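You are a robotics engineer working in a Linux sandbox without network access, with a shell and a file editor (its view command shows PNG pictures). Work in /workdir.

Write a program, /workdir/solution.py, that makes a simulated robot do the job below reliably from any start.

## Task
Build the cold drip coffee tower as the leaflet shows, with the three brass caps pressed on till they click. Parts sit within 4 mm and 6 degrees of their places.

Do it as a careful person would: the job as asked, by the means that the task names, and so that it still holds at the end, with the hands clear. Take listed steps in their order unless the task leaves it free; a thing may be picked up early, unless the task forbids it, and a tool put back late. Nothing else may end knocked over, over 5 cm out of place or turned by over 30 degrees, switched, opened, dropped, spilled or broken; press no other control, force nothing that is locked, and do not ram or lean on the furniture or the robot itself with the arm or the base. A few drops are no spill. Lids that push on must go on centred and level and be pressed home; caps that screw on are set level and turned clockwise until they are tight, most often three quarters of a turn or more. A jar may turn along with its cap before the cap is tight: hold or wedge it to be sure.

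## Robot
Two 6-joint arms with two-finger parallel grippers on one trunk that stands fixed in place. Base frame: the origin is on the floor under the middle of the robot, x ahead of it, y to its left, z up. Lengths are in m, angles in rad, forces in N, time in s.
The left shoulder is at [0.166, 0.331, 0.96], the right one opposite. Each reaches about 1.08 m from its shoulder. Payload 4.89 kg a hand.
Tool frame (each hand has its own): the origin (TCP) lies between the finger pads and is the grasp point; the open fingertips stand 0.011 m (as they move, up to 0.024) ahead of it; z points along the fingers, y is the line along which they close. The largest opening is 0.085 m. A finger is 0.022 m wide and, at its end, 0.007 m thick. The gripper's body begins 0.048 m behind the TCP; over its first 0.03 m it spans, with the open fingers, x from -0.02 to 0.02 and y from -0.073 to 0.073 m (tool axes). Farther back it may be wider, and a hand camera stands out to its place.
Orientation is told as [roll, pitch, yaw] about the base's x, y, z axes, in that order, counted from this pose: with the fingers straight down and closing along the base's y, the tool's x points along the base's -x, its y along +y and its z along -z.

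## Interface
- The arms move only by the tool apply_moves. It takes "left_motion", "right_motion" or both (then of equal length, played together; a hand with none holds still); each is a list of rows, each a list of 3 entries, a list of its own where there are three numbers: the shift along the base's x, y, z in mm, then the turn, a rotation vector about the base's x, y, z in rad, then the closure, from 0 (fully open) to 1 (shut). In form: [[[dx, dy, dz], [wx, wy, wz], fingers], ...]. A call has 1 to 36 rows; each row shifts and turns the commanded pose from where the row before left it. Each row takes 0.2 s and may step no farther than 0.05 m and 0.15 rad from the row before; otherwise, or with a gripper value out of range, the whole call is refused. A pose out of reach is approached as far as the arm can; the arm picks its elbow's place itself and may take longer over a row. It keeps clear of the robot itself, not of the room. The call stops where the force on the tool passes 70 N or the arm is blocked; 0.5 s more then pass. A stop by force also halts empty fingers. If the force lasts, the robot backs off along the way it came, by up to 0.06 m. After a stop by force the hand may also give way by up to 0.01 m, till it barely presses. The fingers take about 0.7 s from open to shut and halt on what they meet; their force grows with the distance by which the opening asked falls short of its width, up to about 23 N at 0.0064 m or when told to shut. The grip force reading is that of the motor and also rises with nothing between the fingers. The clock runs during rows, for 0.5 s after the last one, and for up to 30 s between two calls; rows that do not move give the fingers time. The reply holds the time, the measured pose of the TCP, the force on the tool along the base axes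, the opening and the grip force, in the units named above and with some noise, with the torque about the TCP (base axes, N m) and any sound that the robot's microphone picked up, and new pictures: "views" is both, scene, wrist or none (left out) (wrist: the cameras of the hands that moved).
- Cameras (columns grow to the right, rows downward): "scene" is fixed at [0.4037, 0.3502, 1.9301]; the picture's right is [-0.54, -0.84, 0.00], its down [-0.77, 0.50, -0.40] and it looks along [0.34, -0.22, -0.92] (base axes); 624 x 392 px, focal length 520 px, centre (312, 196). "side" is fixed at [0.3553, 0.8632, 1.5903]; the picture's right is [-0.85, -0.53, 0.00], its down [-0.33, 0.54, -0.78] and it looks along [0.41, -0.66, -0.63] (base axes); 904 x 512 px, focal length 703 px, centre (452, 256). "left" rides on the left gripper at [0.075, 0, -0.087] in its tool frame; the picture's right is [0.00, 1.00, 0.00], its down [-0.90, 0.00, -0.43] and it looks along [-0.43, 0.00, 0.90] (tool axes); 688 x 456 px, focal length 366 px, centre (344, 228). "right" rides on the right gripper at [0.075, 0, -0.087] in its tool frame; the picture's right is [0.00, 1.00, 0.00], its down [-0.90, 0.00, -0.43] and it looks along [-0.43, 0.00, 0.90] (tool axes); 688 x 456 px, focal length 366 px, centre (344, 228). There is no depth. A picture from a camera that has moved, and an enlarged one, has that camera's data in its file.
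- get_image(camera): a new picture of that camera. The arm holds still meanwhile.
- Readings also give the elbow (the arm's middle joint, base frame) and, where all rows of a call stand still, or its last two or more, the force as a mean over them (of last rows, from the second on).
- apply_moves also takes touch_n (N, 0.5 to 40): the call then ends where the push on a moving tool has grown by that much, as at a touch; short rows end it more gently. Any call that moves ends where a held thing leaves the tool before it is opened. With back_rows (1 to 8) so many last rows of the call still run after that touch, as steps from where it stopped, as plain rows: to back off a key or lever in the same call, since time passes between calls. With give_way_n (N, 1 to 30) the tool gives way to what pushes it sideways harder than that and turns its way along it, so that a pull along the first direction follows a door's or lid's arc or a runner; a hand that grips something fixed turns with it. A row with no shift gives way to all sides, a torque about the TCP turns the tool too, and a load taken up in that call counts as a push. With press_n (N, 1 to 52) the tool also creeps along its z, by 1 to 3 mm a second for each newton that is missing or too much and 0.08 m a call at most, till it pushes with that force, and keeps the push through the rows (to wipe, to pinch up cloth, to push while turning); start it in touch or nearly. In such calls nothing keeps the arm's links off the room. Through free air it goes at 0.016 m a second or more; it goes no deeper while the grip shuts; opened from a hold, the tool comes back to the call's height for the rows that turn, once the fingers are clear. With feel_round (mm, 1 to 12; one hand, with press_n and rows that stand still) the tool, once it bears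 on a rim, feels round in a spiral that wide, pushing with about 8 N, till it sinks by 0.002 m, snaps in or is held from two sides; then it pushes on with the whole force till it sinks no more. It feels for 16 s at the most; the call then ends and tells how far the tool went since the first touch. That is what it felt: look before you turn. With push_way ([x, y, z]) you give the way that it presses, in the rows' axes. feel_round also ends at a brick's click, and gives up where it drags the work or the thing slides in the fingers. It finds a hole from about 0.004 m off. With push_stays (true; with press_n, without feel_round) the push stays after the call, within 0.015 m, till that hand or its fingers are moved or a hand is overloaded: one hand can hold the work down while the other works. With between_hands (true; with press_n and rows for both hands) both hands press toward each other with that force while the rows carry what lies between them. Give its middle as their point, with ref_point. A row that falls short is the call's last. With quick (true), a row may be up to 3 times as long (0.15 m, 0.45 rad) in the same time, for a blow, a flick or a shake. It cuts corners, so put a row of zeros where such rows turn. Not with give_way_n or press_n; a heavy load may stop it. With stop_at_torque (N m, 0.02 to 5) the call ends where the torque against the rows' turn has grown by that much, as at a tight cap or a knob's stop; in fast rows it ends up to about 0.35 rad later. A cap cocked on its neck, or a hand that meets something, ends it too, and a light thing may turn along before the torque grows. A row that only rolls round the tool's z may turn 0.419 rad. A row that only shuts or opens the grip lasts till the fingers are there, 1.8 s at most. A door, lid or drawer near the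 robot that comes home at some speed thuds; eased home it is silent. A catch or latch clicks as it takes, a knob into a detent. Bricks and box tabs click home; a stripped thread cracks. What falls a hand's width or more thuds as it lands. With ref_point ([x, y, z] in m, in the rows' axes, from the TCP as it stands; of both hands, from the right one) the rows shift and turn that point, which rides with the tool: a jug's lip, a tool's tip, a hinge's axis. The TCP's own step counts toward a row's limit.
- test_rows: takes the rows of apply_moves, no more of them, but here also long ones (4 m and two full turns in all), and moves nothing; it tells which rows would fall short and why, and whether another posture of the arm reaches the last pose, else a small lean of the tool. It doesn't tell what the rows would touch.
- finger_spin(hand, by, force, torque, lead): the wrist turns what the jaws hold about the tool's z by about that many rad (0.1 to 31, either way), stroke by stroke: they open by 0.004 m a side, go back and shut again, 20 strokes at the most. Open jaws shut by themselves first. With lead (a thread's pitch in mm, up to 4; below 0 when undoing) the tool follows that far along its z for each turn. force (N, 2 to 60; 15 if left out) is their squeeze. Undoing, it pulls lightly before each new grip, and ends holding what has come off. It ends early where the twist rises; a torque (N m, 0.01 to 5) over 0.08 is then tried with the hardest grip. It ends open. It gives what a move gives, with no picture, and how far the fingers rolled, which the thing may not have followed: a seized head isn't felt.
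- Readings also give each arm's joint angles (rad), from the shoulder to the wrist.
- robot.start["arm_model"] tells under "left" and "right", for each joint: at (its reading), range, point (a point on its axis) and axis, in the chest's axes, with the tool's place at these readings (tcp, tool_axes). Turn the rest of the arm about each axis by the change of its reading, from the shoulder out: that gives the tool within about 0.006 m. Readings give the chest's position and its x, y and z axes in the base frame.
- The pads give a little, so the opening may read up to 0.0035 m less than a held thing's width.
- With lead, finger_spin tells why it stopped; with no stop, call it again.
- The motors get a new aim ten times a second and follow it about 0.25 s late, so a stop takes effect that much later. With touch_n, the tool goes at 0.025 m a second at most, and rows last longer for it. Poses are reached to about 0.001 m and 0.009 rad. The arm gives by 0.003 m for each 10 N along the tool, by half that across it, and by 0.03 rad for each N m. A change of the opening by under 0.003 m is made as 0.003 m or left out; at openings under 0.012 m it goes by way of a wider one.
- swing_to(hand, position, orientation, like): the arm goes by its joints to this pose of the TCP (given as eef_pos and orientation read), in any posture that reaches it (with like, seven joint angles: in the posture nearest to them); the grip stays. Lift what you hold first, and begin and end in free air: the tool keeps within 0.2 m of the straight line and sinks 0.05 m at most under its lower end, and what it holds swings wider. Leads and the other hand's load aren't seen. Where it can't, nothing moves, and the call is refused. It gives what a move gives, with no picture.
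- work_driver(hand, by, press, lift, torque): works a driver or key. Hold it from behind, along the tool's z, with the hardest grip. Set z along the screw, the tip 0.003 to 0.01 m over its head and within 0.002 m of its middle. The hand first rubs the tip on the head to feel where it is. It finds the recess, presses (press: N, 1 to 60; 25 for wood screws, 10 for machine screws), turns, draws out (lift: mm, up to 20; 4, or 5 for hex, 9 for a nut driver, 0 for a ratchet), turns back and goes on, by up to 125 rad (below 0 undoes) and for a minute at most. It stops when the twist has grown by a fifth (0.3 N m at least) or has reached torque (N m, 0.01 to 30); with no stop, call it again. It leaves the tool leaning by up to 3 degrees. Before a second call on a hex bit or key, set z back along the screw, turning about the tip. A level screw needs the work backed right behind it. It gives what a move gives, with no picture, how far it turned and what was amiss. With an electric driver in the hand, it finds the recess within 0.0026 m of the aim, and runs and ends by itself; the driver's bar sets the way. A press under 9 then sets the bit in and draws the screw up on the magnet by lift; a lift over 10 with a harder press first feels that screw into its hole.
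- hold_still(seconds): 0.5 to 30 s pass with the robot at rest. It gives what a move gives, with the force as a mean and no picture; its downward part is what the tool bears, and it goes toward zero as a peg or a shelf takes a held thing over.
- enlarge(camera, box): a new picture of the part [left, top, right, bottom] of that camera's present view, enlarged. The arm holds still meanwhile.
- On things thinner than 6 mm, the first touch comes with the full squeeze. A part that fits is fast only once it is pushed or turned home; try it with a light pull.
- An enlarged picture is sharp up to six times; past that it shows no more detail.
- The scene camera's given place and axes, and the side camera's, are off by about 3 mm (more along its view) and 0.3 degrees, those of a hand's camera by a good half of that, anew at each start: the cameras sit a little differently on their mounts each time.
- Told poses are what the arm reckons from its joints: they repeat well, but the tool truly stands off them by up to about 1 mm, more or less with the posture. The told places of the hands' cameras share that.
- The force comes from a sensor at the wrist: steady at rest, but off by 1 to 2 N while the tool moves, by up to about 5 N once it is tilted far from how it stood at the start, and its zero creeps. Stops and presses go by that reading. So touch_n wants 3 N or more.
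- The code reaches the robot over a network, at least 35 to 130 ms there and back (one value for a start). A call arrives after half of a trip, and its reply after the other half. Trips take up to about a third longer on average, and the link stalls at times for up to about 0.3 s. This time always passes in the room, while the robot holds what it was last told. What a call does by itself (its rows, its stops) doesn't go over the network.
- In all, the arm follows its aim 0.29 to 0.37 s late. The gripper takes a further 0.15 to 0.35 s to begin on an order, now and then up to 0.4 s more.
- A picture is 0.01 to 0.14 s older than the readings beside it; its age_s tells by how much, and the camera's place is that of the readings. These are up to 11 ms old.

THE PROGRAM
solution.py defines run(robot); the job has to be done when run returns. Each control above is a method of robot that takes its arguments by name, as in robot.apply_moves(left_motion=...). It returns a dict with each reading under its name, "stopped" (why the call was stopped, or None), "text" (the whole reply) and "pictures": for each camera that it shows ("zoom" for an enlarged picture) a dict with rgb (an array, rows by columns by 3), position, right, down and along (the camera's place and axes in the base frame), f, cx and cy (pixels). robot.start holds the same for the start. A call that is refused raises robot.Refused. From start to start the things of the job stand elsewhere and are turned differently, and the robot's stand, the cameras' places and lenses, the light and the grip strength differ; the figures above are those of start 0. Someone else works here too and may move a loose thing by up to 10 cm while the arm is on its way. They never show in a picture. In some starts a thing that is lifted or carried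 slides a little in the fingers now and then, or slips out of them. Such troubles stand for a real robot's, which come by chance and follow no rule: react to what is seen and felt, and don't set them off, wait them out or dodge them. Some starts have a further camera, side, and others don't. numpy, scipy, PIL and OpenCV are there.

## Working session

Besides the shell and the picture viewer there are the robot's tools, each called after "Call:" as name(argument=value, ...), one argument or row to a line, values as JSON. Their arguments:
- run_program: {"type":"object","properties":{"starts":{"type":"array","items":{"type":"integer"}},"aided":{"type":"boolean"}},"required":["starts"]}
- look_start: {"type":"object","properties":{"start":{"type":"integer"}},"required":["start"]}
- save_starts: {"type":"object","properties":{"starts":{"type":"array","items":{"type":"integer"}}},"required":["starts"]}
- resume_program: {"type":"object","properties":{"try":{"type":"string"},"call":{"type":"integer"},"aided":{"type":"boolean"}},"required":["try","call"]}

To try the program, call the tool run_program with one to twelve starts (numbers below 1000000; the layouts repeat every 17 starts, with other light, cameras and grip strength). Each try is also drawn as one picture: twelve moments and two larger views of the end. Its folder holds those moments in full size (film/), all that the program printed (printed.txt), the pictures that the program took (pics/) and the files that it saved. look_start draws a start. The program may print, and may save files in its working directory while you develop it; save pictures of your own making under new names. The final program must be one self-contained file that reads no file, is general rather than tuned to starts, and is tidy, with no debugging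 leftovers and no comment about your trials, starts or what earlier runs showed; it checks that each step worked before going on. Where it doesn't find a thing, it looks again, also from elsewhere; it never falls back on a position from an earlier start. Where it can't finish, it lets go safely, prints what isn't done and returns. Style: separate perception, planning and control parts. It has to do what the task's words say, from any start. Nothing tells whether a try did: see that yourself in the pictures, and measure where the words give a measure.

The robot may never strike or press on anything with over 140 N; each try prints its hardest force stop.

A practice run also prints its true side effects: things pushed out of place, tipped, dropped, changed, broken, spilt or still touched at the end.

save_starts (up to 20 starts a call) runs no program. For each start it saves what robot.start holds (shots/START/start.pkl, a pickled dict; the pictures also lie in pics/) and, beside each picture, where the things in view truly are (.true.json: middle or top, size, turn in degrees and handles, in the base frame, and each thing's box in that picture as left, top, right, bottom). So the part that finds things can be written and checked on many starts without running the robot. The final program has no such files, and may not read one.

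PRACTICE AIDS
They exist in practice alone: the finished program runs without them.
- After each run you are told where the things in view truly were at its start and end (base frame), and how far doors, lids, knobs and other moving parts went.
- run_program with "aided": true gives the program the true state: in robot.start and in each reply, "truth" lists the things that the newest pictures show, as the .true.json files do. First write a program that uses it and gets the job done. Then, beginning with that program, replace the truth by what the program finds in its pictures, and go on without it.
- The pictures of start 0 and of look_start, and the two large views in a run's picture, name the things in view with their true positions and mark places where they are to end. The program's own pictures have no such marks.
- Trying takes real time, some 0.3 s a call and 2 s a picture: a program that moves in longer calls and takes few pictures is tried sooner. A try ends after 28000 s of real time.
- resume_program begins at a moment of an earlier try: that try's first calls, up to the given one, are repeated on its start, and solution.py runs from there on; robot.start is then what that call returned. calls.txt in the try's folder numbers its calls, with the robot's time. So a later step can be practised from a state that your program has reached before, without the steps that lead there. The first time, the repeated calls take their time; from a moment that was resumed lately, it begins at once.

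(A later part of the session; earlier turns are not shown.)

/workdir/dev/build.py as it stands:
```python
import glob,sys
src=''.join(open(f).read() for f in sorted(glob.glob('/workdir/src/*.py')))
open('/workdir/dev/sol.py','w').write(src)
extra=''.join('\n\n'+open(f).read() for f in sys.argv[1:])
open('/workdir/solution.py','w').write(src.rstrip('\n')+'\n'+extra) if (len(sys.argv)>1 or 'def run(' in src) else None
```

```bash
cd /workdir && cat src/e_finding.py
```

```text
def table_grey(views, height):
    """The tint of the bare table in the views of one camera."""
    places, samples = grid(np.arange(0.62, 1.1, 0.015), np.arange(-0.45, 0.55, 0.015), [height]), []
    for view in views:
        samples.append(view.at(view.tints(), places[view.sees(places, [])]))
    samples = np.vstack(samples)
    warmth = samples[:, 1] + samples[:, 2]
    grey = np.median(samples[warmth < np.median(warmth)], 0)
    for _ in range(3):
        grey = np.median(samples[norm((samples - grey) / [0.4, 0.06, 0.06]) < 1], 0)
    return grey


@cache
def colour_samples(kind, lean=0):
    """For each colour of a thing at rest on a level at the origin, points that have this colour."""
    samples = {}
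    for solid in SHAPES[kind].solids:
        if solid.colour:
            samples.setdefault(solid.colour, []).append(solid.samples(rest_pose(kind, lean)))
    return {colour: np.vstack(points) for colour, points in samples.items()}


def body_points(thing):
    """For each colour of a thing, points in the room that have this colour."""
    pose = thing.pose @ inverse(rest_pose(thing.kind))
    return {colour: carry(pose, points) for colour, points in colour_samples(thing.kind).items()}


def all_points(things):
    return np.vstack([points for thing in things for points in body_points(thing).values()])


def colour_match(thing, views, others):
    """How well the views show a thing's colours where it is thought to be, and how much they see of it."""
    matches, seen = [], []
    for colour, points in body_points(thing).items():
        shares = np.concatenate([view.at(view.share(colour), points[view.sees(points, others)]) for view in views])
        matches.append((shares.sum() + 0.5) / (len(shares) + 1))
        seen.append(len(shares) / len(points))
    return np.prod(matches) ** (1 / len(matches)), min(seen)


class Evidence:
    """What some views show over the table, level by level, apart from the things already known."""

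    CORNER, CELL, CELLS, RIM = np.array([0.59, -0.69]), 3 * MM, (190, 460), 100

    def __init__(self, views, known, floor=TABLE_HEIGHT):
        self.views, self.masks, self.levels = views, [view.uncovered(known, floor) for view in views], {}

    def level(self, colour, height):
        """Maps of how many views show the colour at this height, and of how many see there at all."""
        key = colour, round(height / MM)
        if key not in self.levels:
            size, total = np.add(self.CELLS, 2 * self.RIM), 0
            corner = np.r_[self.CORNER - self.RIM * self.CELL, height]
            for view, mask in zip(self.views, self.masks):
                lens = np.array([[view.focal, 0, view.centre[0] - 0.5], [0, view.focal, view.centre[1] - 0.5], Z])
                warp = lens @ view.camera[:3, :3].T @ np.c_[Y * self.CELL, X * self.CELL, corner - view.eye]
                image = np.dstack([view.share(colour) * mask, mask]).astype(np.float32)
                ahead = np.add.outer(warp[2, 1] * np.arange(size[0]), warp[2, 0] * np.arange(size[1])) > -warp[2, 2]
                total = total + ahead[..., None] * cv2.warpPerspective(
                    image, warp, tuple(size[::-1]), flags=cv2.INTER_LINEAR | cv2.WARP_INVERSE_MAP)
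            self.levels[key] = total
        return self.levels[key]

    def share(self, colour, points, stride=1, prior=0.0):
        """The colour's share among the points, with their origin at each cell in turn."""
        total = 0
        for x, y, z in points:
            row, column = self.RIM + round(x / self.CELL), self.RIM + round(y / self.CELL)
            total = total + self.level(colour, z)[row:row + self.CELLS[0]:stride, column:column + self.CELLS[1]:stride]
        doubt = 0.3 * len(points)
        return (total[..., 0] + prior * doubt) / (total[..., 1] + doubt)

    def distinct(self, kind, pose, floor, stride):
        """How clearly a thing so posed would stand out: a board from its plane, others from the floor."""
        solid = SHAPES[kind].solids[0]
        if isinstance(solid, Block):
            return 1 - self.share(solid.colour, carry(pose, solid.border(9 * MM)), stride, prior=0.5)
        hull, ways = carry(pose, SHAPES[kind].hull), circle(1, 0, 16)
        around = hull[np.argmax(ways @ hull.T, 1)] + 12 * MM * ways
        around[:, 2] = hull[:, 2].min()
        return self.share(floor, around, stride, prior=0.5)

    def candidates(self, kind, lean, height, floor, count, square=False):
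        """The likeliest poses of a thing that rests at this lean on a level."""
        samples, radius = colour_samples(kind, lean), SHAPES[kind].radius
        stride = 2 if radius > 0.07 and (lean % 180 or kind in YAW_PERIODS) else 1
        period = 0 if square else YAW_PERIODS.get(kind, 2 * np.pi if lean % 180 else 0)
        yaws = np.linspace(0, period, int(period * radius / (4 * MM * stride)) + 1, endpoint=False)
        best, best_yaw = 0, 0
        for yaw in yaws:
            pose = upright(Z * height, yaw)
            inside = np.prod([self.share(colour, carry(pose, points), stride) for colour, points in samples.items()], 0)
            distinct = self.distinct(kind, pose @ rest_pose(kind, lean), floor, stride)
            scores = inside ** (1 / len(samples)) * (0.15 + 0.85 * distinct)
            best, best_yaw = np.maximum(best, scores), np.where(scores > best, yaw, best_yaw)
        peaks = np.argwhere((best == ndimage.maximum_filter(best, 7)) & (best > max(0.5 * best.max(), 0.12)))
        peaks = sorted(map(tuple, peaks), key=lambda peak: -best[peak])[:count]
        return [upright(np.r_[self.CORNER + np.multiply(peak, stride * self.CELL), height], best_yaw[peak])
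                @ rest_pose(kind, lean) for peak in peaks]


def closest_views(thing, views, others, count):
    """The views that show the thing largest and most whole."""
    points = all_points([thing])
    merits = [view.sees(points, others).mean() / view.pixel_size(thing.middle) for view in views]
    return [views[k] for k in np.argsort(merits)[::-1][:count] if merits[k] > 0.6 * max(merits)]


@dataclass
class Sighting:
    """A thing as some views show it: how well its edges, its colours and its silhouette agree with them."""
    thing: Thing
    support: float
    colour: float
    overlap: float
    shown: float
    ambiguous: bool

    @property
    def merit(self):
        """From 1 up, the thing is surely there."""
        sure = {"cap": 0.35, "globe": 0.2, "glass rack": 0.36, "chamber": 0.38, "leaflet": 0.27}
        return self.support * np.sqrt(self.colour) / sure.get(self.thing.kind, 0.42)

    @property
    def rank(self):
        """Tells the best of several sightings of one kind."""
        return self.merit * self.overlap ** 3


def resting(thing, across):
    """How a thing may be off that rests on a level: so far across (mm), and a little in lean if it has tipped over."""
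    tipped = abs(thing.pose[2, 2]) < 0.95 and thing.kind not in YAW_PERIODS
    swing = min(across * MM / thing.shape.radius / DEG, 10) if tipped or thing.kind in YAW_PERIODS else 0
    loose = tipped and thing.kind != "cap"
    return Freedom.level(thing.middle, across, 0.3 * across * loose, swing, 0.5 * across * loose)


class Patch:
    """The part of a view about a round thing, with each pixel's share of the thing's colours."""

    SIZE = 128

    def __init__(self, view, thing, others, reach):
        self.view, self.scale = view, view.pixel_size(thing.middle) * self.SIZE / 2.3 / (thing.shape.radius + reach)
        self.corner = view.project(thing.middle)[0] - self.SIZE / 2 / self.scale
        share = np.max([view.share(solid.colour) for solid in thing.shape.solids], 0)
        warp = np.c_[np.eye(2) * self.scale, (0.5 - self.corner) * self.scale - 0.5]
        self.share, self.shown = (cv2.warpAffine(image.astype(np.float32), warp, (self.SIZE,) * 2)
                                  for image in (share, view.uncovered(others, thing.bottom)))

    def pixels(self, points):
        return (self.view.project(points)[0] - self.corner) * self.scale

    def silhouette(self, thing):
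        mask = np.zeros_like(self.share)
        for solid in thing.shape.solids:
            rings = np.round(8 * self.pixels(carry(thing.pose, solid.hull)) - 4).astype(np.int32).reshape(-1, 16, 2)
            for pair in zip(rings, np.roll(rings, 1, 0)):
                cv2.fillConvexPoly(mask, cv2.convexHull(np.vstack(pair)), 1, shift=3)
        return mask

    def gains(self, thing, shifts):
        """For each shift, how much of its colours the thing's silhouette covers, less how much else."""
        gains = cv2.filter2D((self.share - 0.4) * self.shown, -1, self.silhouette(thing), borderType=cv2.BORDER_CONSTANT)
        return ndimage.map_coordinates(gains, self.pixels(thing.middle + shifts).T[::-1], order=1)

    def areas(self, thing):
        """The area that the silhouette shares with the colours about it, and the area of both, its rim left out."""
        inside = self.silhouette(thing)
        depth = ndimage.distance_transform_edt(inside) - ndimage.distance_transform_edt(1 - inside)
        core, around = self.shown * (depth > 1.2 + 0.8 * self.scale), self.shown * (depth < 0) * (depth > -7)
        return np.sum(core * self.share), np.sum(core + around * self.share)


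def overlap(thing, patches):
    return np.divide(*np.sum([patch.areas(thing) for patch in patches] + [(1, 1)], 0))


def spun(thing, yaw, shift=(0, 0, 0)):
    """The motion that turns a thing about the upright through its middle, and shifts it."""
    return twisted(np.eye(4), np.r_[shift, Z * yaw], thing.middle)


def likely_turns(thing, patches, reach):
    """The motions that best lay a tipped thing on its colours: the best of all, and the best one end for end."""
    yaws, shifts = np.arange(0, 360, 6) * DEG, grid(*[steps(reach, 1 * MM)] * 2, [0])
    gains = np.array([sum(patch.gains(thing.moved(spun(thing, yaw)), shifts) for patch in patches) for yaw in yaws])
    best = gains.max(1)
    other = np.where(np.cos(yaws - yaws[best.argmax()]) < -0.7, best, -np.inf)
    return [spun(thing, yaws[k], shifts[gains[k].argmax()]) for k in (best.argmax(), other.argmax())]


def fit_tipped(thing, views, others, patches):
    """The fits, with their scores, of a tipped thing either way round."""
    for start in likely_turns(thing, patches, 12 * MM):
        freedom = resting(thing.moved(start), 1 if thing.kind == "cap" else 2)
        fit = EdgeFitter([thing], views, others).fit(freedom, 3, 0.8 * MM, start)
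        yield fit, fit.support * fit.seen ** 0.7 * overlap(thing.moved(fit.motion), patches) ** 3


def fit_square(thing, views, others):
    """The fits, with their scores, of the base or a plate in each quarter turn, as its pins or holes tell them."""
    whole, marks = EdgeFitter([thing], views, others), Thing(f"{thing.kind} marks", thing.pose)
    rough = whole.fit(resting(thing, 3.5), 3, 1.5 * MM).motion
    for quarter in range(4):
        start = rough @ spun(thing, quarter * np.pi / 2)
        fit = EdgeFitter([marks], views, others).fit(Freedom.level(carry(rough, thing.middle), 1.2, 0, 2.2), 3, 1.5 * MM, start)
        score = (fit.support * fit.seen + 3 * (quarter == 0)) / (fit.seen + 20)
        yield whole.fit(resting(thing.moved(fit.motion), 0.8), 3, 1.0 * MM, fit.motion), score


def confirm(thing, views, others):
    """Fits a thing near a guessed pose, also in the other turns that look much alike, and rates the result."""
    close = closest_views(thing, views, others, 3)
    patches = [Patch(view, thing, others, 12 * MM) for view in close if thing.kind not in YAW_PERIODS]
    if patches and abs(thing.pose[2, 2]) < 0.95:
        scored = fit_tipped(thing, close, others, patches)
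    elif thing.kind in ("base", "plate"):
        scored = fit_square(thing, close, others)
    else:
        slack, period = 2.5 if thing.kind == "leaflet" else 1, YAW_PERIODS.get(thing.kind, 2 * np.pi)
        fits = [EdgeFitter([thing], close, others).fit(resting(thing, 3.5 * slack), 2 if patches else 3, 1.5 * slack * MM, spun(thing, yaw))
                for yaw in np.arange(0, 2 * np.pi - 0.01, period)]
        scored = [(max(fits, key=lambda each: each.support), 1)]
    (fit, score), *rivals = sorted(scored, key=lambda each: -each[1])
    thing = thing.moved(fit.motion)
    colour, shown = colour_match(thing, close or views, others)
    ambiguous = any(1.4 * each > score for _, each in rivals)
    return Sighting(thing, fit.support * min(fit.seen / 15, 1), colour, overlap(thing, patches), shown, ambiguous)


def collides(thing, others):
    points = all_points([thing])
    twins = any(other.kind == thing.kind and norm(other.middle - thing.middle) < 18 * MM for other in others)
    return twins or np.mean(distance_to(others, points, 1 * MM) < -1 * MM) > 0.15


class Finder:
    """Looks through the views taken so far for the things that the world lacks."""

    # How the things lie ready that don't stand on the table: the lean, the height and the colour of what is under them.
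    USUAL_REST = {"plate": (0, STAND_HEIGHT * MM, "grey"), "long post": (0, 10 * MM, "white"),
                  "short post": (0, 10 * MM, "white"), "cap": (90, 0, "grey"), "leaflet": (-62, 0, "grey")}

    def __init__(self, world, close_views, far_views, checked=()):
        self.world, self.close_views, self.views = world, close_views, close_views + far_views
        self.checked = checked

    def was_checked(self, thing):
        return any(norm(thing.middle - place) < 15 * MM for place in self.checked)

    def boards(self, kind):
        """The heights and colours of the level tops near where a thing was lost."""
        last = np.array([pose[:3, 3] for pose in self.world.lost[kind]])
        tops = {(round(carry(thing.pose, solid.corners[1])[2], 3), solid.colour) for thing in self.world.things
                for solid in thing.shape.solids[:1] if isinstance(solid, Block) and lean_of(thing.pose) < 0.1
                and norm((last - thing.middle)[:, :2]).min() < thing.shape.radius + 0.05}
        return sorted(tops)

    def guesses(self, kind, count):
        """Batches of poses to try for a kind of thing, the more usual ones first."""
        evidence = Evidence(self.views, self.world.things)
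        if kind in self.world.lost:
            on_table = [pose for lean in rest_leans(kind) for pose in evidence.candidates(kind, lean, TABLE_HEIGHT, "grey", 2)]
            stable = [pose for pose in self.world.lost[kind]
                      if np.abs(lean_of(pose) / DEG - np.r_[0, rest_leans(kind)]).min() < 8]
            yield stable + self.world.free_slots(kind) + on_table
            for height, floor in self.boards(kind):
                evidence = Evidence(self.views, self.world.things, height)
                yield [pose for lean in rest_leans(kind) for pose in evidence.candidates(kind, lean, height, floor, 1)]
            return
        if kind in RACK_SLOTS:
            yield self.world.free_slots(kind)
        lean, height, floor = self.USUAL_REST.get(kind, (0, 0, "grey"))
        if kind in FIXTURES:
            yield evidence.candidates(kind, lean, TABLE_HEIGHT, floor, count + 2, square=True)
        yield evidence.candidates(kind, lean, TABLE_HEIGHT + height, floor, 2 * count + 1)

    def find(self, kind):
        """Adds the sure sightings of a kind to the world, and returns the doubtful ones, best first."""
        doubtful = []
        for batch in self.guesses(kind, self.world.missing()[kind]):
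            sightings = [confirm(Thing(kind, pose), self.close_views, self.world.things) for pose in batch]
            for sighting in sorted(sightings, key=lambda each: -each.rank):
                if sighting.merit > 0.62 and not collides(sighting.thing, self.world.things):
                    unclear = sighting.ambiguous or (kind in self.world.lost and sighting.shown < 0.6)
                    if sighting.merit < 1 or (unclear and not self.was_checked(sighting.thing)):
                        doubtful.append(sighting)
                        continue
                    self.world.add(sighting.thing)
                    if kind not in self.world.missing():
                        return []
        return sorted(doubtful, key=lambda each: -each.merit)


def fit_illusion(thing, view, others):
    """How much nearer or farther the view shows a thing whose place is known, as a fit along the line of sight."""
    ray = unit(thing.middle - view.eye)
    twists = np.r_[[np.r_[ray * 2.5 * MM, 0, 0, 0]], Freedom.level(thing.middle, 0.2, 0).twists]
    fit = EdgeFitter([thing], [view], others).fit(Freedom(twists, thing.middle), 1, 0.8 * MM)
    return Fit(frame(ray * (ray @ fit.motion[:3, 3])), fit.support, fit.seen)


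def fit_in_hand(thing, tool, view, others, usual_support):
    """Fits a held thing; tells too whether it has slid or turned between the pads."""
    def freedom(slide, swing):
        return Freedom(Freedom.about(tool, (slide, 0.3, slide), (0.3, swing, 0.3)).twists[[0, 2, 4, 1, 3, 5]], pivot)

    pivot, closing, fitter = carry(tool, Z * 10 * MM), tool[:3, 1], EdgeFitter([thing], [view], others, rise=0)
    kept = fitter.fit(freedom(0.7, 0.7), 3, 0.8 * MM)
    if kept.support > 0.85 * usual_support:
        return kept, False
    down, above = unit(closing * closing[2] - Z), carry(thing.pose, thing.shape.hull)[:, 2].max() - pivot[2]
    starts = [twisted(np.eye(4), np.r_[down * drop, closing * swing * DEG], pivot)
              for drop in np.arange(0, max(above, 0) + 10 * MM, 12 * MM) for swing in (0, -15, 15)]
    rough = max((fitter.fit(freedom(3.2, 3.5), 3, 1.5 * MM, start) for start in starts), key=partial(weight_of, kept))
    slid = fitter.fit(freedom(1.5, 1.5), 3, 0.8 * MM, rough.motion)
    return (slid, True) if weight_of(kept, slid) > kept.support + 0.1 else (kept, False)


def weight_of(rival, fit):
    """A fit's support, lessened where it rests on far fewer edges than its rival's."""
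    return fit.support * min(fit.seen / (0.6 * rival.seen + 5), 1)


def fit_bearers(step, built, view, things):
    """Fits the tower about a step's place as a whole, then each part that is to bear the next one.

    Gives the whole's fit and the bearers as this view shows them.
    """
    seat = step.target(built)[:3, 3]
    near = [part for part in built.values() if part.position[2] + part.shape.high[2] > seat[2] - 40 * MM]
    others = [thing for thing in things if thing not in near]
    whole = EdgeFitter(near, [view], others).fit(Freedom.level(seat, 1.6, 0, 0.2))
    motion = whole.motion if whole.support > 0.3 else np.eye(4)
    shown = {part: part.moved(motion) for part in near}
    bearers = {}
    for name in step.bearers:
        part = shown[built[name]]
        around = others + [each for each in shown.values() if each is not part]
        own = EdgeFitter([part], [view], around).fit(Freedom.level(seat, 0.5, 0))
        bearers[name] = part.moved(own.motion) if own.support > 0.35 else part
    return whole, bearers
```

```bash
cd /workdir && cat /tmp/t27.py; echo ------; cat /tmp/t23.py; echo ------; cat /tmp/t13.py; echo -----; cat dev/data.py dev/worlds.py dev/viz.py dev/mont.py; ls dev /tmp/wbak
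```

```text
import sys,time,os; sys.path.insert(0,'/workdir/dev')
from worlds import *
np.set_printoptions(precision=3,suppress=True,linewidth=170)
for s in map(int,sys.argv[1:]):
    w=world(s); built={'base':w.all('base')[0]}; line=[]; t0=time.time(); Q={h:Arm(h).joints(WAITING[h][None])[0] for h in HANDS}; W=dict(Q); tr=0; L=0
    def go(arm,q,things,op,load=np.zeros((0,3)),tag=''):
        global tr,L
        t=time.time(); r=Router(arm,things,op,load).route(Q[arm.hand],q); dt=time.time()-t; tr+=dt
        if r is None or dt>1.5: line.append(f'{st.name} {tag} {"FAIL" if r is None else len(r)} {dt:.1f}s')
        else: L+=sum(len(swept(arm,a,b,1)) for a,b in zip(r,r[1:]))
        if len(load) and r is not None and os.environ.get('V'):
            R=Router(arm,things,op,load); P=arm.poses(r); print('  ',st.name,'%.1fs'%dt,sum(len(swept(arm,a,b,.5)) for a,b in zip(r,r[1:])),' '.join('(%.2f %.2f h%.0f)'%(p[0,3],p[1,3],h/MM) for p,h in zip(P,R.heights(P))))
        Q[arm.hand]=q
    for st in leaflet_steps(built['base']):
        T=st.target(built); c=sorted(w.all(st.kind,False),key=lambda t:t.position[0])
        if not c: continue
        th=c[0]; O=w.without(th)
        for p in plan_transfers(th,O,T,st.depth*MM):
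            arm=p.arm; J=lambda T: arm.joints(T[None])[0]
            for h in HANDS:
                if h!=arm.hand and Q[h] is not W[h]: go(Arm(h),W[h],w.things,0.085,tag='park')
            go(arm,J(shifted(p.pick.tool,p.pick.empty_way)),w.things,p.pick.opening,tag='to')
            acc=common_grip([Site(arm,Thing(th.kind,p.target),O,[p.grip],p.depth,step=5)])[2][0]
            Q[arm.hand]=J(shifted(p.pick.tool,p.pick.loaded_way))
            go(arm,J(shifted(acc.tool,acc.loaded_way)),O,p.grip.width,carry(inverse(p.grip.hold),th.shape.skin),'carry')
            th.pose=p.target; Q[arm.hand]=J(shifted(acc.tool,acc.empty_way))
        th.pose=T; th.placed=True; built[st.name]=th
    print(s,'%.0fs route %.0fs rows %d'%(time.time()-t0,tr,L),'; '.join(line),flush=True)
------
import sys,time; sys.path.insert(0,'/workdir/dev')
from worlds import *
def tilt(g): 
    z=g.hold[:3,2]; x=g.hold[:3,0]; return 'E' if abs(g.hold[2,1])>.9 else round(np.degrees(np.arctan2(-x[2],-z[2])))
def desc(p): return '+'.join(f'{x.arm.hand[0]}{"F"*x.arm.flipped}{tilt(x.grip)}/{x.cost:.1f}' for x in p) or 'FAIL'
for s in map(int,sys.argv[1:]):
    w=world(s); w0=[Thing(t.kind,t.pose) for t in w.things]; built={'base':w.all('base')[0]}; line=[]; t0=time.time()
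    for st in leaflet_steps(built['base']):
        T=st.target(built); c=sorted(w.all(st.kind,False),key=lambda t:t.position[0])
        if not c: line.append(st.kind+' NONE'); continue
        th=c[0]; p=plan_transfers(th,w.without(th),T,st.depth*MM); d=desc(p)
        if not p or p[0].cost>6:
            i=w.things.index(th); d+=f'{th.middle[:2].round(2)}'+'>'+desc(plan_transfers(w0[i],w0[:i]+w0[i+1:],T,st.depth*MM,w.without(th)))
        if 'FAIL' in d or len(p)>1 or p[0].cost>5.5: line.append(st.name[:3]+':'+d)
        th.pose=T; th.placed=True; built[st.name]=th
    print(s,built['base'].position[:2].round(2),round(yaw_of(built['base'].pose)/DEG),'%.0fs'%(time.time()-t0),' '.join(line),flush=True)
------
import sys,time,io,contextlib; sys.path.insert(0,'/workdir/dev')
from data import *
np.set_printoptions(precision=3,suppress=True,linewidth=170)
for s in map(int,sys.argv[1:]):
    V,m=survey(s); T=truth(s); w=World(); F=Finder(w,V['left'][1:]+V['right'][1:],V['scene'][1:]); t0=time.time(); D=[]
    buf=io.StringIO()
    with contextlib.redirect_stdout(buf):
        for kind in KIT: D+=F.find(kind)
    low=[l for l in buf.getvalue().splitlines() if float(l.split()[-2])*float(l.split()[-1])**.5<0.5]
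    err=[(t.kind,round(min([norm(t.position-o.position)/MM for o in w.all(t.kind)]+[999]),1)) for t in T]
    print(s,'%.0fs'%(time.time()-t0),w.missing(),[e for e in err if e[1]>2.5],[(d.thing.kind,d.thing.position,round(d.support,2),round(d.colour,2)) for d in D],low)
    pickle.dump([(t.kind,t.pose) for t in w.things],open(f'/workdir/dev/world{s}.pkl','wb'))
-----
import pickle,json,glob
from sol import *
NAMES={'tower base':'base','tower plate':'plate','long post':'long post','short post':'short post','carafe':'carafe','drip funnel':'funnel','coffee chamber':'chamber','filter sieve':'sieve','drip spreader':'spreader','water globe':'globe','globe stopper':'stopper'}
def truth(s):
    out={}
    for f in glob.glob(f'/workdir/shots/{s%17}/pics/*.true.json')+glob.glob(f'/workdir/shots/{s%17+17}/pics/*.true.json'):
        for t in json.load(open(f))['things']:
            if t['name'] in NAMES:
                c=t['centre']; out[(t['name'],tuple(c))]=Thing(NAMES[t['name']],upright((c[0],c[1],t['foot_top_z'][0]),(t['yaw']+0)*DEG))
    return list(out.values())
def told_camera(p): return frame(p['position'],np.c_[p['right'],p['down'],p['along']])
def tool_of(read,hand,pic):
    R=Rotation.from_matrix(told_camera(pic)[:3,:3]@CAMERA_MOUNT[:3,:3].T).as_matrix()
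    return frame(read[hand+'_eef_pos'],R)
def survey(s,calib=True):
    run='007' if s<9 else '010'
    log=pickle.load(open(f'/workdir/runs/{run}_start{s}/log.pkl','rb'))
    views={'left':[],'right':[],'scene':[],'zoom':[],'side':[]}
    mount={h:calibrate_mount([View(e['pic'],CAMERA_MOUNT) for e in log if e['cam']==h][:3]) if calib else CAMERA_MOUNT for h in HANDS}
    for e in log:
        h=e['cam']
        if h in HANDS:
            T=tool_of(e['read'],h,e['pic'])
            v=View(e['pic'],T@mount[h],placed_balls(T[None],hand_balls(0.0852))[0][:-10]); v.tool=T
        else: v=View(e['pic'],told_camera(e['pic']))
        views[h].append(v)
    views['left']=views['left'][1:]; views['right']=views['right'][1:]
    for k in('left','right','scene'):
        g=table_grey(views[k][1:],0.74)
        for v in views[k]: v.grey=g
    return views,mount
from rect import load,save,rect,side
def closeup(f,hand='right',s=0):
    p=load(f); st=pickle.load(open(f'/workdir/shots/{s}/start.pkl','rb')); q=st['pictures'][hand]
    m=calibrate_mount([View(q,CAMERA_MOUNT)]); T=tool_of(st,hand,q)
    fix=inverse(told_camera(q))@T@m
    v=View(p,told_camera(p)@fix); v.pic=dict(p,position=v.eye,right=v.camera[:3,0],down=v.camera[:3,1],along=v.camera[:3,2]); return v
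def lying(xy,yaw,r=0.011,h=0.014,z=0.74):
    return upright((xy[0],xy[1],z+r),yaw)@turn(Y*np.pi/2)@frame((0,0,-h))
def on_plane(v,px,z):
    d=v.camera[:3,:3]@np.r_[(np.array(px)-v.centre)/v.focal,1]; return v.eye+d*(z-v.eye[2])/d[2]
from data import *
EXTRA={4:[(0.778,-0.148)],6:[(1.011,-0.088)],8:[(0.817,-0.166)],12:[(0.856,-0.245)],16:[(0.811,-0.056),(0.875,-0.056)]}
def world(s):
    w=World(); w.things=[Thing(k,p) for k,p in pickle.load(open(f'/workdir/dev/world{s}.pkl','rb'))]
    for k in list(w.missing()):
        if k=='cap':
            for xy in EXTRA.get(s,[]): w.things.append(Thing('cap',upright((*xy,0.74),s*1.3)@rest_pose('cap',90)))
        else: w.things+=[t for t in truth(s) if t.kind==k][:1]
    return w
from sol import *
from rect import save
def draw(view,kind,pose,others=(),pad=25,size=420,im=None):
    """crop round a thing with its model edges"""
    e=EdgeFitter([Thing(kind,pose)],[view],others).edges(np.eye(4))
    if not e: return np.zeros((size,size,3),np.uint8)
    px=view.project(e[0][1])[0]
    c=(px.max(0)+px.min(0))/2; h=(px.max(0)-px.min(0)).max()/2*1.15+3; s=size/2/h
    A=np.array([[s,0,size/2-s*(c[0]-0.5)-0.5],[0,s,size/2-s*(c[1]-0.5)-0.5]])
    out=cv2.warpAffine(view.rgb,A,(size,size),flags=cv2.INTER_CUBIC); out=(255*(out/255.)**0.75).astype(np.uint8)
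    for p in (px-c)*s+size/2-0.5: cv2.circle(out,(int(p[0]*8),int(p[1]*8)),8,(0,255,255),-1,cv2.LINE_AA,3)
    return out
import sys,glob
from PIL import Image, ImageDraw
def mont(files,out,cols=3,scale=1.0,gain=1.0):
    ims=[Image.open(f).convert('RGB') for f in files]
    w=int(max(i.size[0] for i in ims)*scale); h=int(max(i.size[1] for i in ims)*scale)
    W=Image.new('RGB',(w*min(cols,len(ims)),h*((len(ims)+cols-1)//cols)))
    for k,(i,f) in enumerate(zip(ims,files)):
        i=i.resize((int(i.size[0]*scale),int(i.size[1]*scale)),Image.LANCZOS)
        if gain!=1: i=i.point(lambda v:min(255,int(255*(v/255)**(1/gain))))
        ImageDraw.Draw(i).text((3,3),f.split('/')[-1],fill=(255,255,0))
        W.paste(i,((k%cols)*w,(k//cols)*h))
    W.save(out)
if __name__=='__main__':
    out,cols,scale=sys.argv[1],int(sys.argv[2]),float(sys.argv[3])
    mont(sys.argv[4:],out,cols,scale,1.3)
/tmp/wbak:
world0.pkl
world1.pkl
world10.pkl
world11.pkl
world12.pkl
world13.pkl
world14.pkl
world15.pkl
world16.pkl
world2.pkl
world3.pkl
world4.pkl
world5.pkl
world6.pkl
world7.pkl
world8.pkl
world9.pkl

dev:
build.py
capset.pkl
data.py
dbg.py
e1.py
e2.py
e3.py
e4.py
e5.py
ed.py
lib0.py
mont.py
rect.py
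rp.py
sol.py
viz.py
world0.pkl
world1.pkl
world10.pkl
world11.pkl
world12.pkl
world13.pkl
world14.pkl
world15.pkl
world16.pkl
world2.pkl
world3.pkl
world4.pkl
world5.pkl
world6.pkl
world7.pkl
world8.pkl
world9.pkl
worlds.py
```

```bash
cd /workdir && python dev/build.py dev/dbg.py && (OMP_NUM_THREADS=1 nohup python /tmp/t27.py 0 1 2 4 5 6 7 8 9 12 13 14 15 16 > /tmp/t27.out 2>&1 &) ; sleep 1
```

```text
(no output)
```

Call:
run_program(
  starts=[2,3,5,6,7,14,15,16],
  aided=true,
)

```text
start 2: the program ran to its end; ended at 967 s after 365 calls; force stops 0; side effects: none; picture: runs/022_start2/film.png
truly, at the start (base frame, m): tower base middle [0.812, 0.005, 0.757], turned -175.0 degrees; long post middle [0.775, 0.44, 0.831], turned -90.0 degrees; short post middle [0.775, 0.38, 0.816], turned -90.0 degrees; long post middle [0.835, 0.44, 0.831], turned -90.0 degrees; short post middle [0.835, 0.38, 0.816], turned -90.0 degrees; long post middle [0.895, 0.44, 0.831], turned -90.0 degrees; short post middle [0.895, 0.38, 0.816], turned -90.0 degrees; tower plate middle [0.75, 0.22, 0.771], turned -90.0 degrees; tower plate middle [0.96, 0.22, 0.771], turned 90.0 degrees; carafe middle [0.716, -0.236, 0.781], turned -109.0 degrees; drip funnel middle [0.95, -0.4, 0.808], turned -90.0 degrees; coffee chamber middle [0.849, -0.23, 0.78], turned -97.0 degrees; filter sieve middle [0.818, -0.488, 0.771], turned 169.0 degrees; drip spreader middle [0.85, -0.399, 0.752], turned 71.0 degrees; water globe middle [0.95, -0.215, 0.833], turned -90.0 degrees; globe stopper middle [0.695, -0.479, 0.749], turned 76.0 degrees
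truly, at the end (base frame, m): tower base middle [0.812, 0.005, 0.757], turned -175.0 degrees; long post middle [0.876, 0.077, 0.841], turned -105.0 degrees; short post middle [0.876, 0.077, 0.973], turned -120.0 degrees; long post middle [0.818, -0.068, 0.841], turned -60.0 degrees; short post middle [0.818, -0.068, 0.973], turned -115.0 degrees; long post middle [0.736, 0.064, 0.841], turned -80.0 degrees; short post middle [0.736, 0.064, 0.973], turned -110.0 degrees; tower plate middle [0.813, 0.004, 0.901], turned -175.0 degrees; tower plate middle [0.812, 0.005, 1.018], turned -175.0 degrees; carafe middle [0.812, 0.004, 0.801], turned -88.0 degrees; drip funnel middle [0.812, 0.004, 0.836], turned -41.0 degrees; coffee chamber middle [0.813, 0.003, 0.902], turned -77.0 degrees; filter sieve middle [0.814, 0.003, 0.923], turned -156.0 degrees; drip spreader middle [0.814, 0.003, 0.959], turned 106.0 degrees; water globe middle [0.812, 0.005, 1.051], turned -70.0 degrees; globe stopper middle [0.812, 0.004, 1.113], turned 111.0 degrees
built 19 t=967

start 3: the program ran to its end; ended at 1012 s after 403 calls; force stops 0; side effects: none; picture: runs/022_start3/film.png
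truly, at the start (base frame, m): tower base middle [0.853, 0.08, 0.757], turned -90.0 degrees; long post middle [0.775, 0.54, 0.831], turned -90.0 degrees; short post middle [0.775, 0.48, 0.816], turned -90.0 degrees; long post middle [0.835, 0.54, 0.831], turned -90.0 degrees; short post middle [0.835, 0.48, 0.816], turned -90.0 degrees; long post middle [0.895, 0.54, 0.831], turned -90.0 degrees; short post middle [0.895, 0.48, 0.816], turned -90.0 degrees; tower plate middle [0.75, 0.32, 0.771], turned -90.0 degrees; tower plate middle [0.96, 0.32, 0.771], turned 90.0 degrees; carafe middle [0.675, 0.089, 0.781], turned 117.0 degrees; drip funnel middle [0.95, -0.3, 0.808], turned -90.0 degrees; coffee chamber middle [0.813, -0.408, 0.78], turned 86.0 degrees; filter sieve middle [0.714, -0.11, 0.771], turned -178.0 degrees; drip spreader middle [0.714, -0.41, 0.752], turned 60.0 degrees; water globe middle [0.95, -0.115, 0.833], turned -90.0 degrees; globe stopper middle [0.683, -0.321, 0.749], turned -81.0 degrees
truly, at the end (base frame, m): tower base middle [0.853, 0.08, 0.757], turned -90.0 degrees; long post middle [0.925, 0.08, 0.841], turned -121.0 degrees; short post middle [0.925, 0.08, 0.973], turned -120.0 degrees; long post middle [0.787, 0.151, 0.841], turned -71.0 degrees; short post middle [0.787, 0.151, 0.973], turned -113.0 degrees; long post middle [0.786, 0.011, 0.841], turned -78.0 degrees; short post middle [0.787, 0.011, 0.973], turned -123.0 degrees; tower plate middle [0.853, 0.081, 0.901], turned -90.0 degrees; tower plate middle [0.852, 0.079, 1.018], turned -90.0 degrees; carafe middle [0.854, 0.08, 0.801], turned 117.0 degrees; drip funnel middle [0.854, 0.081, 0.836], turned -34.0 degrees; coffee chamber middle [0.853, 0.081, 0.902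], turned 128.0 degrees; filter sieve middle [0.853, 0.081, 0.923], turned -158.0 degrees; drip spreader middle [0.854, 0.081, 0.959], turned 101.0 degrees; water globe middle [0.852, 0.08, 1.051], turned -75.0 degrees; globe stopper middle [0.853, 0.081, 1.113], turned -51.0 degrees
Setback: the right hand didn't arrive (stopped in row 13 (right hand): the held thing left the tool; the commanded pose is now the measured one)
Setback: the right hand didn't arrive (stopped in row 19 (right hand): the held thing left the tool; the commanded pose is now the measured one)
built 19 t=1012

start 5: the program ran to its end; ended at 960 s after 373 calls; force stops 0; side effects: none; picture: runs/022_start5/film.png
truly, at the start (base frame, m): tower base middle [0.88, 0.05, 0.757], turned -82.0 degrees; long post middle [0.775, 0.49, 0.831], turned -90.0 degrees; short post middle [0.775, 0.43, 0.816], turned -90.0 degrees; long post middle [0.835, 0.49, 0.831], turned -90.0 degrees; short post middle [0.835, 0.43, 0.816], turned -90.0 degrees; long post middle [0.895, 0.49, 0.831], turned -90.0 degrees; short post middle [0.895, 0.43, 0.816], turned -90.0 degrees; tower plate middle [0.75, 0.27, 0.771], turned -90.0 degrees; tower plate middle [0.96, 0.27, 0.771], turned 90.0 degrees; carafe middle [0.833, -0.134, 0.781], turned 49.0 degrees; drip funnel middle [0.95, -0.35, 0.808], turned -90.0 degrees; coffee chamber middle [0.95, -0.265, 0.801], turned -90.0 degrees; filter sieve middle [0.828, -0.258, 0.771], turned -88.0 degrees; drip spreader middle [1.024, -0.397, 0.752], turned 41.0 degrees; water globe middle [0.95, -0.165, 0.833], turned -90.0 degrees; globe stopper middle [0.684, -0.248, 0.749], turned -7.0 degrees
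truly, at the end (base frame, m): tower base middle [0.88, 0.05, 0.757], turned -82.0 degrees; long post middle [0.952, 0.061, 0.841], turned -123.0 degrees; short post middle [0.952, 0.061, 0.973], turned -120.0 degrees; long post middle [0.824, -0.029, 0.841], turned -80.0 degrees; short post middle [0.824, -0.029, 0.973], turned -125.0 degrees; long post middle [0.804, 0.11, 0.841], turned -75.0 degrees; short post middle [0.805, 0.111, 0.973], turned -117.0 degrees; tower plate middle [0.88, 0.05, 0.901], turned -82.0 degrees; tower plate middle [0.88, 0.05, 1.018], turned -82.0 degrees; carafe middle [0.878, 0.052, 0.801], turned 63.0 degrees; drip funnel middle [0.878, 0.053, 0.836], turned -5.0 degrees; coffee chamber middle [0.88, 0.051, 0.902], turned -100.0 degrees; filter sieve middle [0.881, 0.052, 0.923], turned -68.0 degrees; drip spreader middle [0.881, 0.052, 0.959], turned 87.0 degrees; water globe middle [0.881, 0.051, 1.051], turned -75.0 degrees; globe stopper middle [0.881, 0.051, 1.113], turned 23.0 degrees
Setback: the right hand didn't arrive (stopped in row 26 (right hand): the held thing left the tool; the commanded pose is now the measured one)
Setback: no way to get at the needle
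Setback: no way to get at the needle
Setback: no way to get at the needle
Setback: no way to get at the needle
Setback: no way to get at the needle
Setback: no way to get at the needle
Setback: no way to get at the needle
Setback: no way to get at the needle
Setback: no way to get at the needle
Setback: no way to get at the needle
Setback: no way to get at the needle
Giving up: too many setbacks.  Not done: needle.
built 18 t=960

start 6: the program ran to its end; ended at 992 s after 396 calls; force stops 0; side effects: none; picture: runs/022_start6/film.png
truly, at the start (base frame, m): tower base middle [0.849, -0.039, 0.757], turned -83.0 degrees; long post middle [0.775, 0.44, 0.831], turned -90.0 degrees; short post middle [0.775, 0.38, 0.816], turned -90.0 degrees; long post middle [0.835, 0.44, 0.831], turned -90.0 degrees; short post middle [0.835, 0.38, 0.816], turned -90.0 degrees; long post middle [0.895, 0.44, 0.831], turned -90.0 degrees; short post middle [0.895, 0.38, 0.816], turned -90.0 degrees; tower plate middle [0.75, 0.22, 0.771], turned -90.0 degrees; tower plate middle [0.96, 0.22, 0.771], turned 90.0 degrees; carafe middle [0.858, -0.518, 0.781], turned 77.0 degrees; drip funnel middle [0.95, -0.4, 0.808], turned -90.0 degrees; coffee chamber middle [0.85, -0.402, 0.78], turned 24.0 degrees; filter sieve middle [0.752, -0.277, 0.771], turned -79.0 degrees; drip spreader middle [0.652, -0.226, 0.752], turned -166.0 degrees; water globe middle [0.95, -0.215, 0.833], turned -90.0 degrees; globe stopper middle [0.722, -0.386, 0.749], turned -155.0 degrees
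truly, at the end (base frame, m): tower base middle [0.849, -0.039, 0.757], turned -83.0 degrees; long post middle [0.922, -0.031, 0.841], turned -125.0 degrees; short post middle [0.921, -0.031, 0.973], turned -125.0 degrees; long post middle [0.792, -0.117, 0.841], turned -90.0 degrees; short post middle [0.791, -0.117, 0.973], turned -120.0 degrees; long post middle [0.775, 0.022, 0.841], turned -80.0 degrees; short post middle [0.775, 0.023, 0.973], turned -110.0 degrees; tower plate middle [0.849, -0.04, 0.901], turned -83.0 degrees; tower plate middle [0.849, -0.04, 1.018], turned -83.0 degrees; carafe middle [0.85, -0.04, 0.801], turned 107.0 degrees; drip funnel middle [0.851, -0.04, 0.836], turned -45.0 degrees; coffee chamber middle [0.849, -0.04, 0.902], turned 55.0 degrees; filter sieve middle [0.848, -0.039, 0.923], turned -64.0 degrees; drip spreader middle [0.849, -0.039, 0.959], turned -151.0 degrees; water globe middle [0.849, -0.039, 1.051], turned -75.0 degrees; globe stopper middle [0.848, -0.039, 1.113], turned -124.0 degrees
built 19 t=992

start 7: the program ran to its end; ended at 930 s after 387 calls; force stops 0; side effects: none; picture: runs/022_start7/film.png
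truly, at the start (base frame, m): tower base middle [0.873, -0.066, 0.757], turned -75.0 degrees; long post middle [0.775, 0.39, 0.831], turned -90.0 degrees; short post middle [0.775, 0.33, 0.816], turned -90.0 degrees; long post middle [0.835, 0.39, 0.831], turned -90.0 degrees; short post middle [0.835, 0.33, 0.816], turned -90.0 degrees; long post middle [0.895, 0.39, 0.831], turned -90.0 degrees; short post middle [0.895, 0.33, 0.816], turned -90.0 degrees; tower plate middle [0.75, 0.17, 0.771], turned -90.0 degrees; tower plate middle [0.96, 0.17, 0.771], turned 90.0 degrees; carafe middle [0.839, -0.286, 0.781], turned -114.0 degrees; drip funnel middle [0.95, -0.45, 0.808], turned -90.0 degrees; coffee chamber middle [1.07, -0.444, 0.78], turned 18.0 degrees; filter sieve middle [0.831, -0.475, 0.771], turned 170.0 degrees; drip spreader middle [0.837, -0.57, 0.752], turned 34.0 degrees; water globe middle [0.95, -0.265, 0.833], turned -90.0 degrees; globe stopper middle [0.633, -0.366, 0.749], turned -141.0 degrees
truly, at the end (base frame, m): tower base middle [0.873, -0.066, 0.757], turned -75.0 degrees; long post middle [0.944, -0.047, 0.841], turned -135.0 degrees; short post middle [0.944, -0.047, 0.973], turned -110.0 degrees; long post middle [0.828, -0.151, 0.841], turned -90.0 degrees; short post middle [0.828, -0.151, 0.973], turned -120.0 degrees; long post middle [0.791, -0.016, 0.841], turned -80.0 degrees; short post middle [0.791, -0.016, 0.973], turned -111.0 degrees; tower plate middle [0.873, -0.066, 0.901], turned -74.0 degrees; tower plate middle [0.874, -0.066, 1.018], turned -75.0 degrees; carafe middle [0.874, -0.066, 0.801], turned -99.0 degrees; drip funnel middle [0.874, -0.065, 0.836], turned -45.0 degrees; coffee chamber middle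 [0.874, -0.066, 0.902], turned 48.0 degrees; filter sieve middle [0.875, -0.066, 0.923], turned -159.0 degrees; drip spreader middle [0.876, -0.066, 0.959], turned 61.0 degrees; water globe middle [0.874, -0.066, 1.051], turned -76.0 degrees; globe stopper middle [0.873, -0.067, 1.113], turned -106.0 degrees
Setback: the spreader isn't between the fingers
built 19 t=930

start 14: the program ran to its end; ended at 1025 s after 384 calls; force stops 0; side effects: none; picture: runs/022_start14/film.png
truly, at the start (base frame, m): tower base middle [0.868, 0.044, 0.757], turned -100.0 degrees; long post middle [0.775, 0.49, 0.831], turned -90.0 degrees; short post middle [0.775, 0.43, 0.816], turned -90.0 degrees; long post middle [0.835, 0.49, 0.831], turned -90.0 degrees; short post middle [0.835, 0.43, 0.816], turned -90.0 degrees; long post middle [0.895, 0.49, 0.831], turned -90.0 degrees; short post middle [0.895, 0.43, 0.816], turned -90.0 degrees; tower plate middle [0.75, 0.27, 0.771], turned -90.0 degrees; tower plate middle [0.96, 0.27, 0.771], turned 90.0 degrees; carafe middle [0.68, 0.036, 0.781], turned -172.0 degrees; drip funnel middle [0.95, -0.35, 0.808], turned -90.0 degrees; coffee chamber middle [0.95, -0.265, 0.801], turned -90.0 degrees; filter sieve middle [0.689, -0.112, 0.771], turned 110.0 degrees; drip spreader middle [0.844, -0.203, 0.752], turned 21.0 degrees; water globe middle [0.95, -0.165, 0.833], turned -90.0 degrees; globe stopper middle [0.692, -0.228, 0.749], turned -117.0 degrees
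truly, at the end (base frame, m): tower base middle [0.868, 0.044, 0.757], turned -100.0 degrees; long post middle [0.939, 0.032, 0.841], turned -125.0 degrees; short post middle [0.939, 0.032, 0.973], turned -119.0 degrees; long post middle [0.815, 0.125, 0.841], turned -70.0 degrees; short post middle [0.815, 0.125, 0.973], turned -115.0 degrees; long post middle [0.79, -0.014, 0.841], turned -80.0 degrees; short post middle [0.79, -0.014, 0.973], turned -125.0 degrees; tower plate middle [0.868, 0.044, 0.901], turned -100.0 degrees; tower plate middle [0.867, 0.044, 1.018], turned -100.0 degrees; carafe middle [0.868, 0.045, 0.801], turned -173.0 degrees; drip funnel middle [0.868, 0.045, 0.836], turned -35.0 degrees; coffee chamber middle [0.867, 0.044, 0.902], turned -103.0 degrees; filter sieve middle [0.868, 0.044, 0.923], turned 124.0 degrees; drip spreader middle [0.868, 0.044, 0.959], turned 38.0 degrees; water globe middle [0.867, 0.045, 1.051], turned -80.0 degrees; globe stopper middle [0.867, 0.045, 1.113], turned -88.0 degrees
Setback: the left hand didn't arrive (stopped in row 18 (left hand): the held thing left the tool; the commanded pose is now the measured one)
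built 19 t=1025

start 15: the program ran to its end; ended at 974 s after 377 calls; force stops 0; side effects: none; picture: runs/022_start15/film.png
truly, at the start (base frame, m): tower base middle [0.924, 0.055, 0.757], turned -1.0 degrees; long post middle [0.775, 0.49, 0.831], turned -90.0 degrees; short post middle [0.775, 0.43, 0.816], turned -90.0 degrees; long post middle [0.835, 0.49, 0.831], turned -90.0 degrees; short post middle [0.835, 0.43, 0.816], turned -90.0 degrees; long post middle [0.895, 0.49, 0.831], turned -90.0 degrees; short post middle [0.895, 0.43, 0.816], turned -90.0 degrees; tower plate middle [0.75, 0.27, 0.771], turned -90.0 degrees; tower plate middle [0.96, 0.27, 0.771], turned 90.0 degrees; carafe middle [0.728, 0.101, 0.781], turned -91.0 degrees; drip funnel middle [0.95, -0.35, 0.808], turned -90.0 degrees; coffee chamber middle [0.95, -0.265, 0.801], turned -90.0 degrees; filter sieve middle [0.79, -0.178, 0.771], turned 179.0 degrees; drip spreader middle [0.669, -0.101, 0.752], turned 155.0 degrees; water globe middle [0.95, -0.165, 0.833], turned -90.0 degrees; globe stopper middle [0.75, -0.266, 0.749], turned 42.0 degrees
truly, at the end (base frame, m): tower base middle [0.924, 0.054, 0.757], turned -1.0 degrees; long post middle [0.993, -0.013, 0.841], turned -115.0 degrees; short post middle [0.993, -0.013, 0.973], turned -128.0 degrees; long post middle [0.925, 0.127, 0.841], turned -69.0 degrees; short post middle [0.925, 0.128, 0.973], turned -115.0 degrees; long post middle [0.853, -0.01, 0.841], turned -80.0 degrees; short post middle [0.853, -0.01, 0.973], turned -125.0 degrees; tower plate middle [0.924, 0.055, 0.901], turned -1.0 degrees; tower plate middle [0.923, 0.054, 1.018], turned -1.0 degrees;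 carafe middle [0.924, 0.054, 0.801], turned -90.0 degrees; drip funnel middle [0.924, 0.054, 0.836], turned 5.0 degrees; coffee chamber middle [0.924, 0.055, 0.902], turned -95.0 degrees; filter sieve middle [0.925, 0.055, 0.923], turned -165.0 degrees; drip spreader middle [0.926, 0.056, 0.959], turned 171.0 degrees; water globe middle [0.922, 0.054, 1.051], turned -65.0 degrees; globe stopper middle [0.922, 0.054, 1.113], turned 54.0 degrees
built 19 t=974

start 16: the program ran to its end; ended at 1008 s after 390 calls; force stops 0; side effects: none; picture: runs/022_start16/film.png
truly, at the start (base frame, m): tower base middle [0.86, 0.095, 0.757], turned -101.0 degrees; long post middle [0.775, 0.54, 0.831], turned -90.0 degrees; short post middle [0.775, 0.48, 0.816], turned -90.0 degrees; long post middle [0.835, 0.54, 0.831], turned -90.0 degrees; short post middle [0.835, 0.48, 0.816], turned -90.0 degrees; long post middle [0.895, 0.54, 0.831], turned -90.0 degrees; short post middle [0.895, 0.48, 0.816], turned -90.0 degrees; tower plate middle [0.75, 0.32, 0.771], turned -90.0 degrees; tower plate middle [0.96, 0.32, 0.771], turned 90.0 degrees; carafe middle [0.648, -0.169, 0.781], turned -179.0 degrees; drip funnel middle [0.95, -0.3, 0.808], turned -90.0 degrees; coffee chamber middle [0.816, -0.283, 0.78], turned -2.0 degrees; filter sieve middle [0.67, -0.029, 0.771], turned 130.0 degrees; drip spreader middle [0.878, -0.399, 0.752], turned -22.0 degrees; water globe middle [0.95, -0.115, 0.833], turned -90.0 degrees; globe stopper middle [1.071, -0.302, 0.749], turned 10.0 degrees
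truly, at the end (base frame, m): tower base middle [0.86, 0.095, 0.757], turned -101.0 degrees; long post middle [0.931, 0.08, 0.841], turned -120.0 degrees; short post middle [0.931, 0.08, 0.973], turned -120.0 degrees; long post middle [0.809, 0.177, 0.841], turned -70.0 degrees; short post middle [0.809, 0.177, 0.973], turned -115.0 degrees; long post middle [0.781, 0.039, 0.841], turned -80.0 degrees; short post middle [0.781, 0.04, 0.973], turned -125.0 degrees; tower plate middle [0.86, 0.096, 0.901], turned -101.0 degrees; tower plate middle [0.859, 0.095, 1.018], turned -101.0 degrees; carafe middle [0.861, 0.095, 0.801], turned -163.0 degrees; drip funnel middle [0.861, 0.095, 0.836], turned -36.0 degrees; coffee chamber middle [0.861, 0.096, 0.902], turned 23.0 degrees; filter sieve middle [0.861, 0.096, 0.923], turned 146.0 degrees; drip spreader middle [0.861, 0.096, 0.959], turned 3.0 degrees; water globe middle [0.859, 0.096, 1.051], turned -75.0 degrees; globe stopper middle [0.858, 0.096, 1.113], turned -169.0 degrees
built 19 t=1008
```

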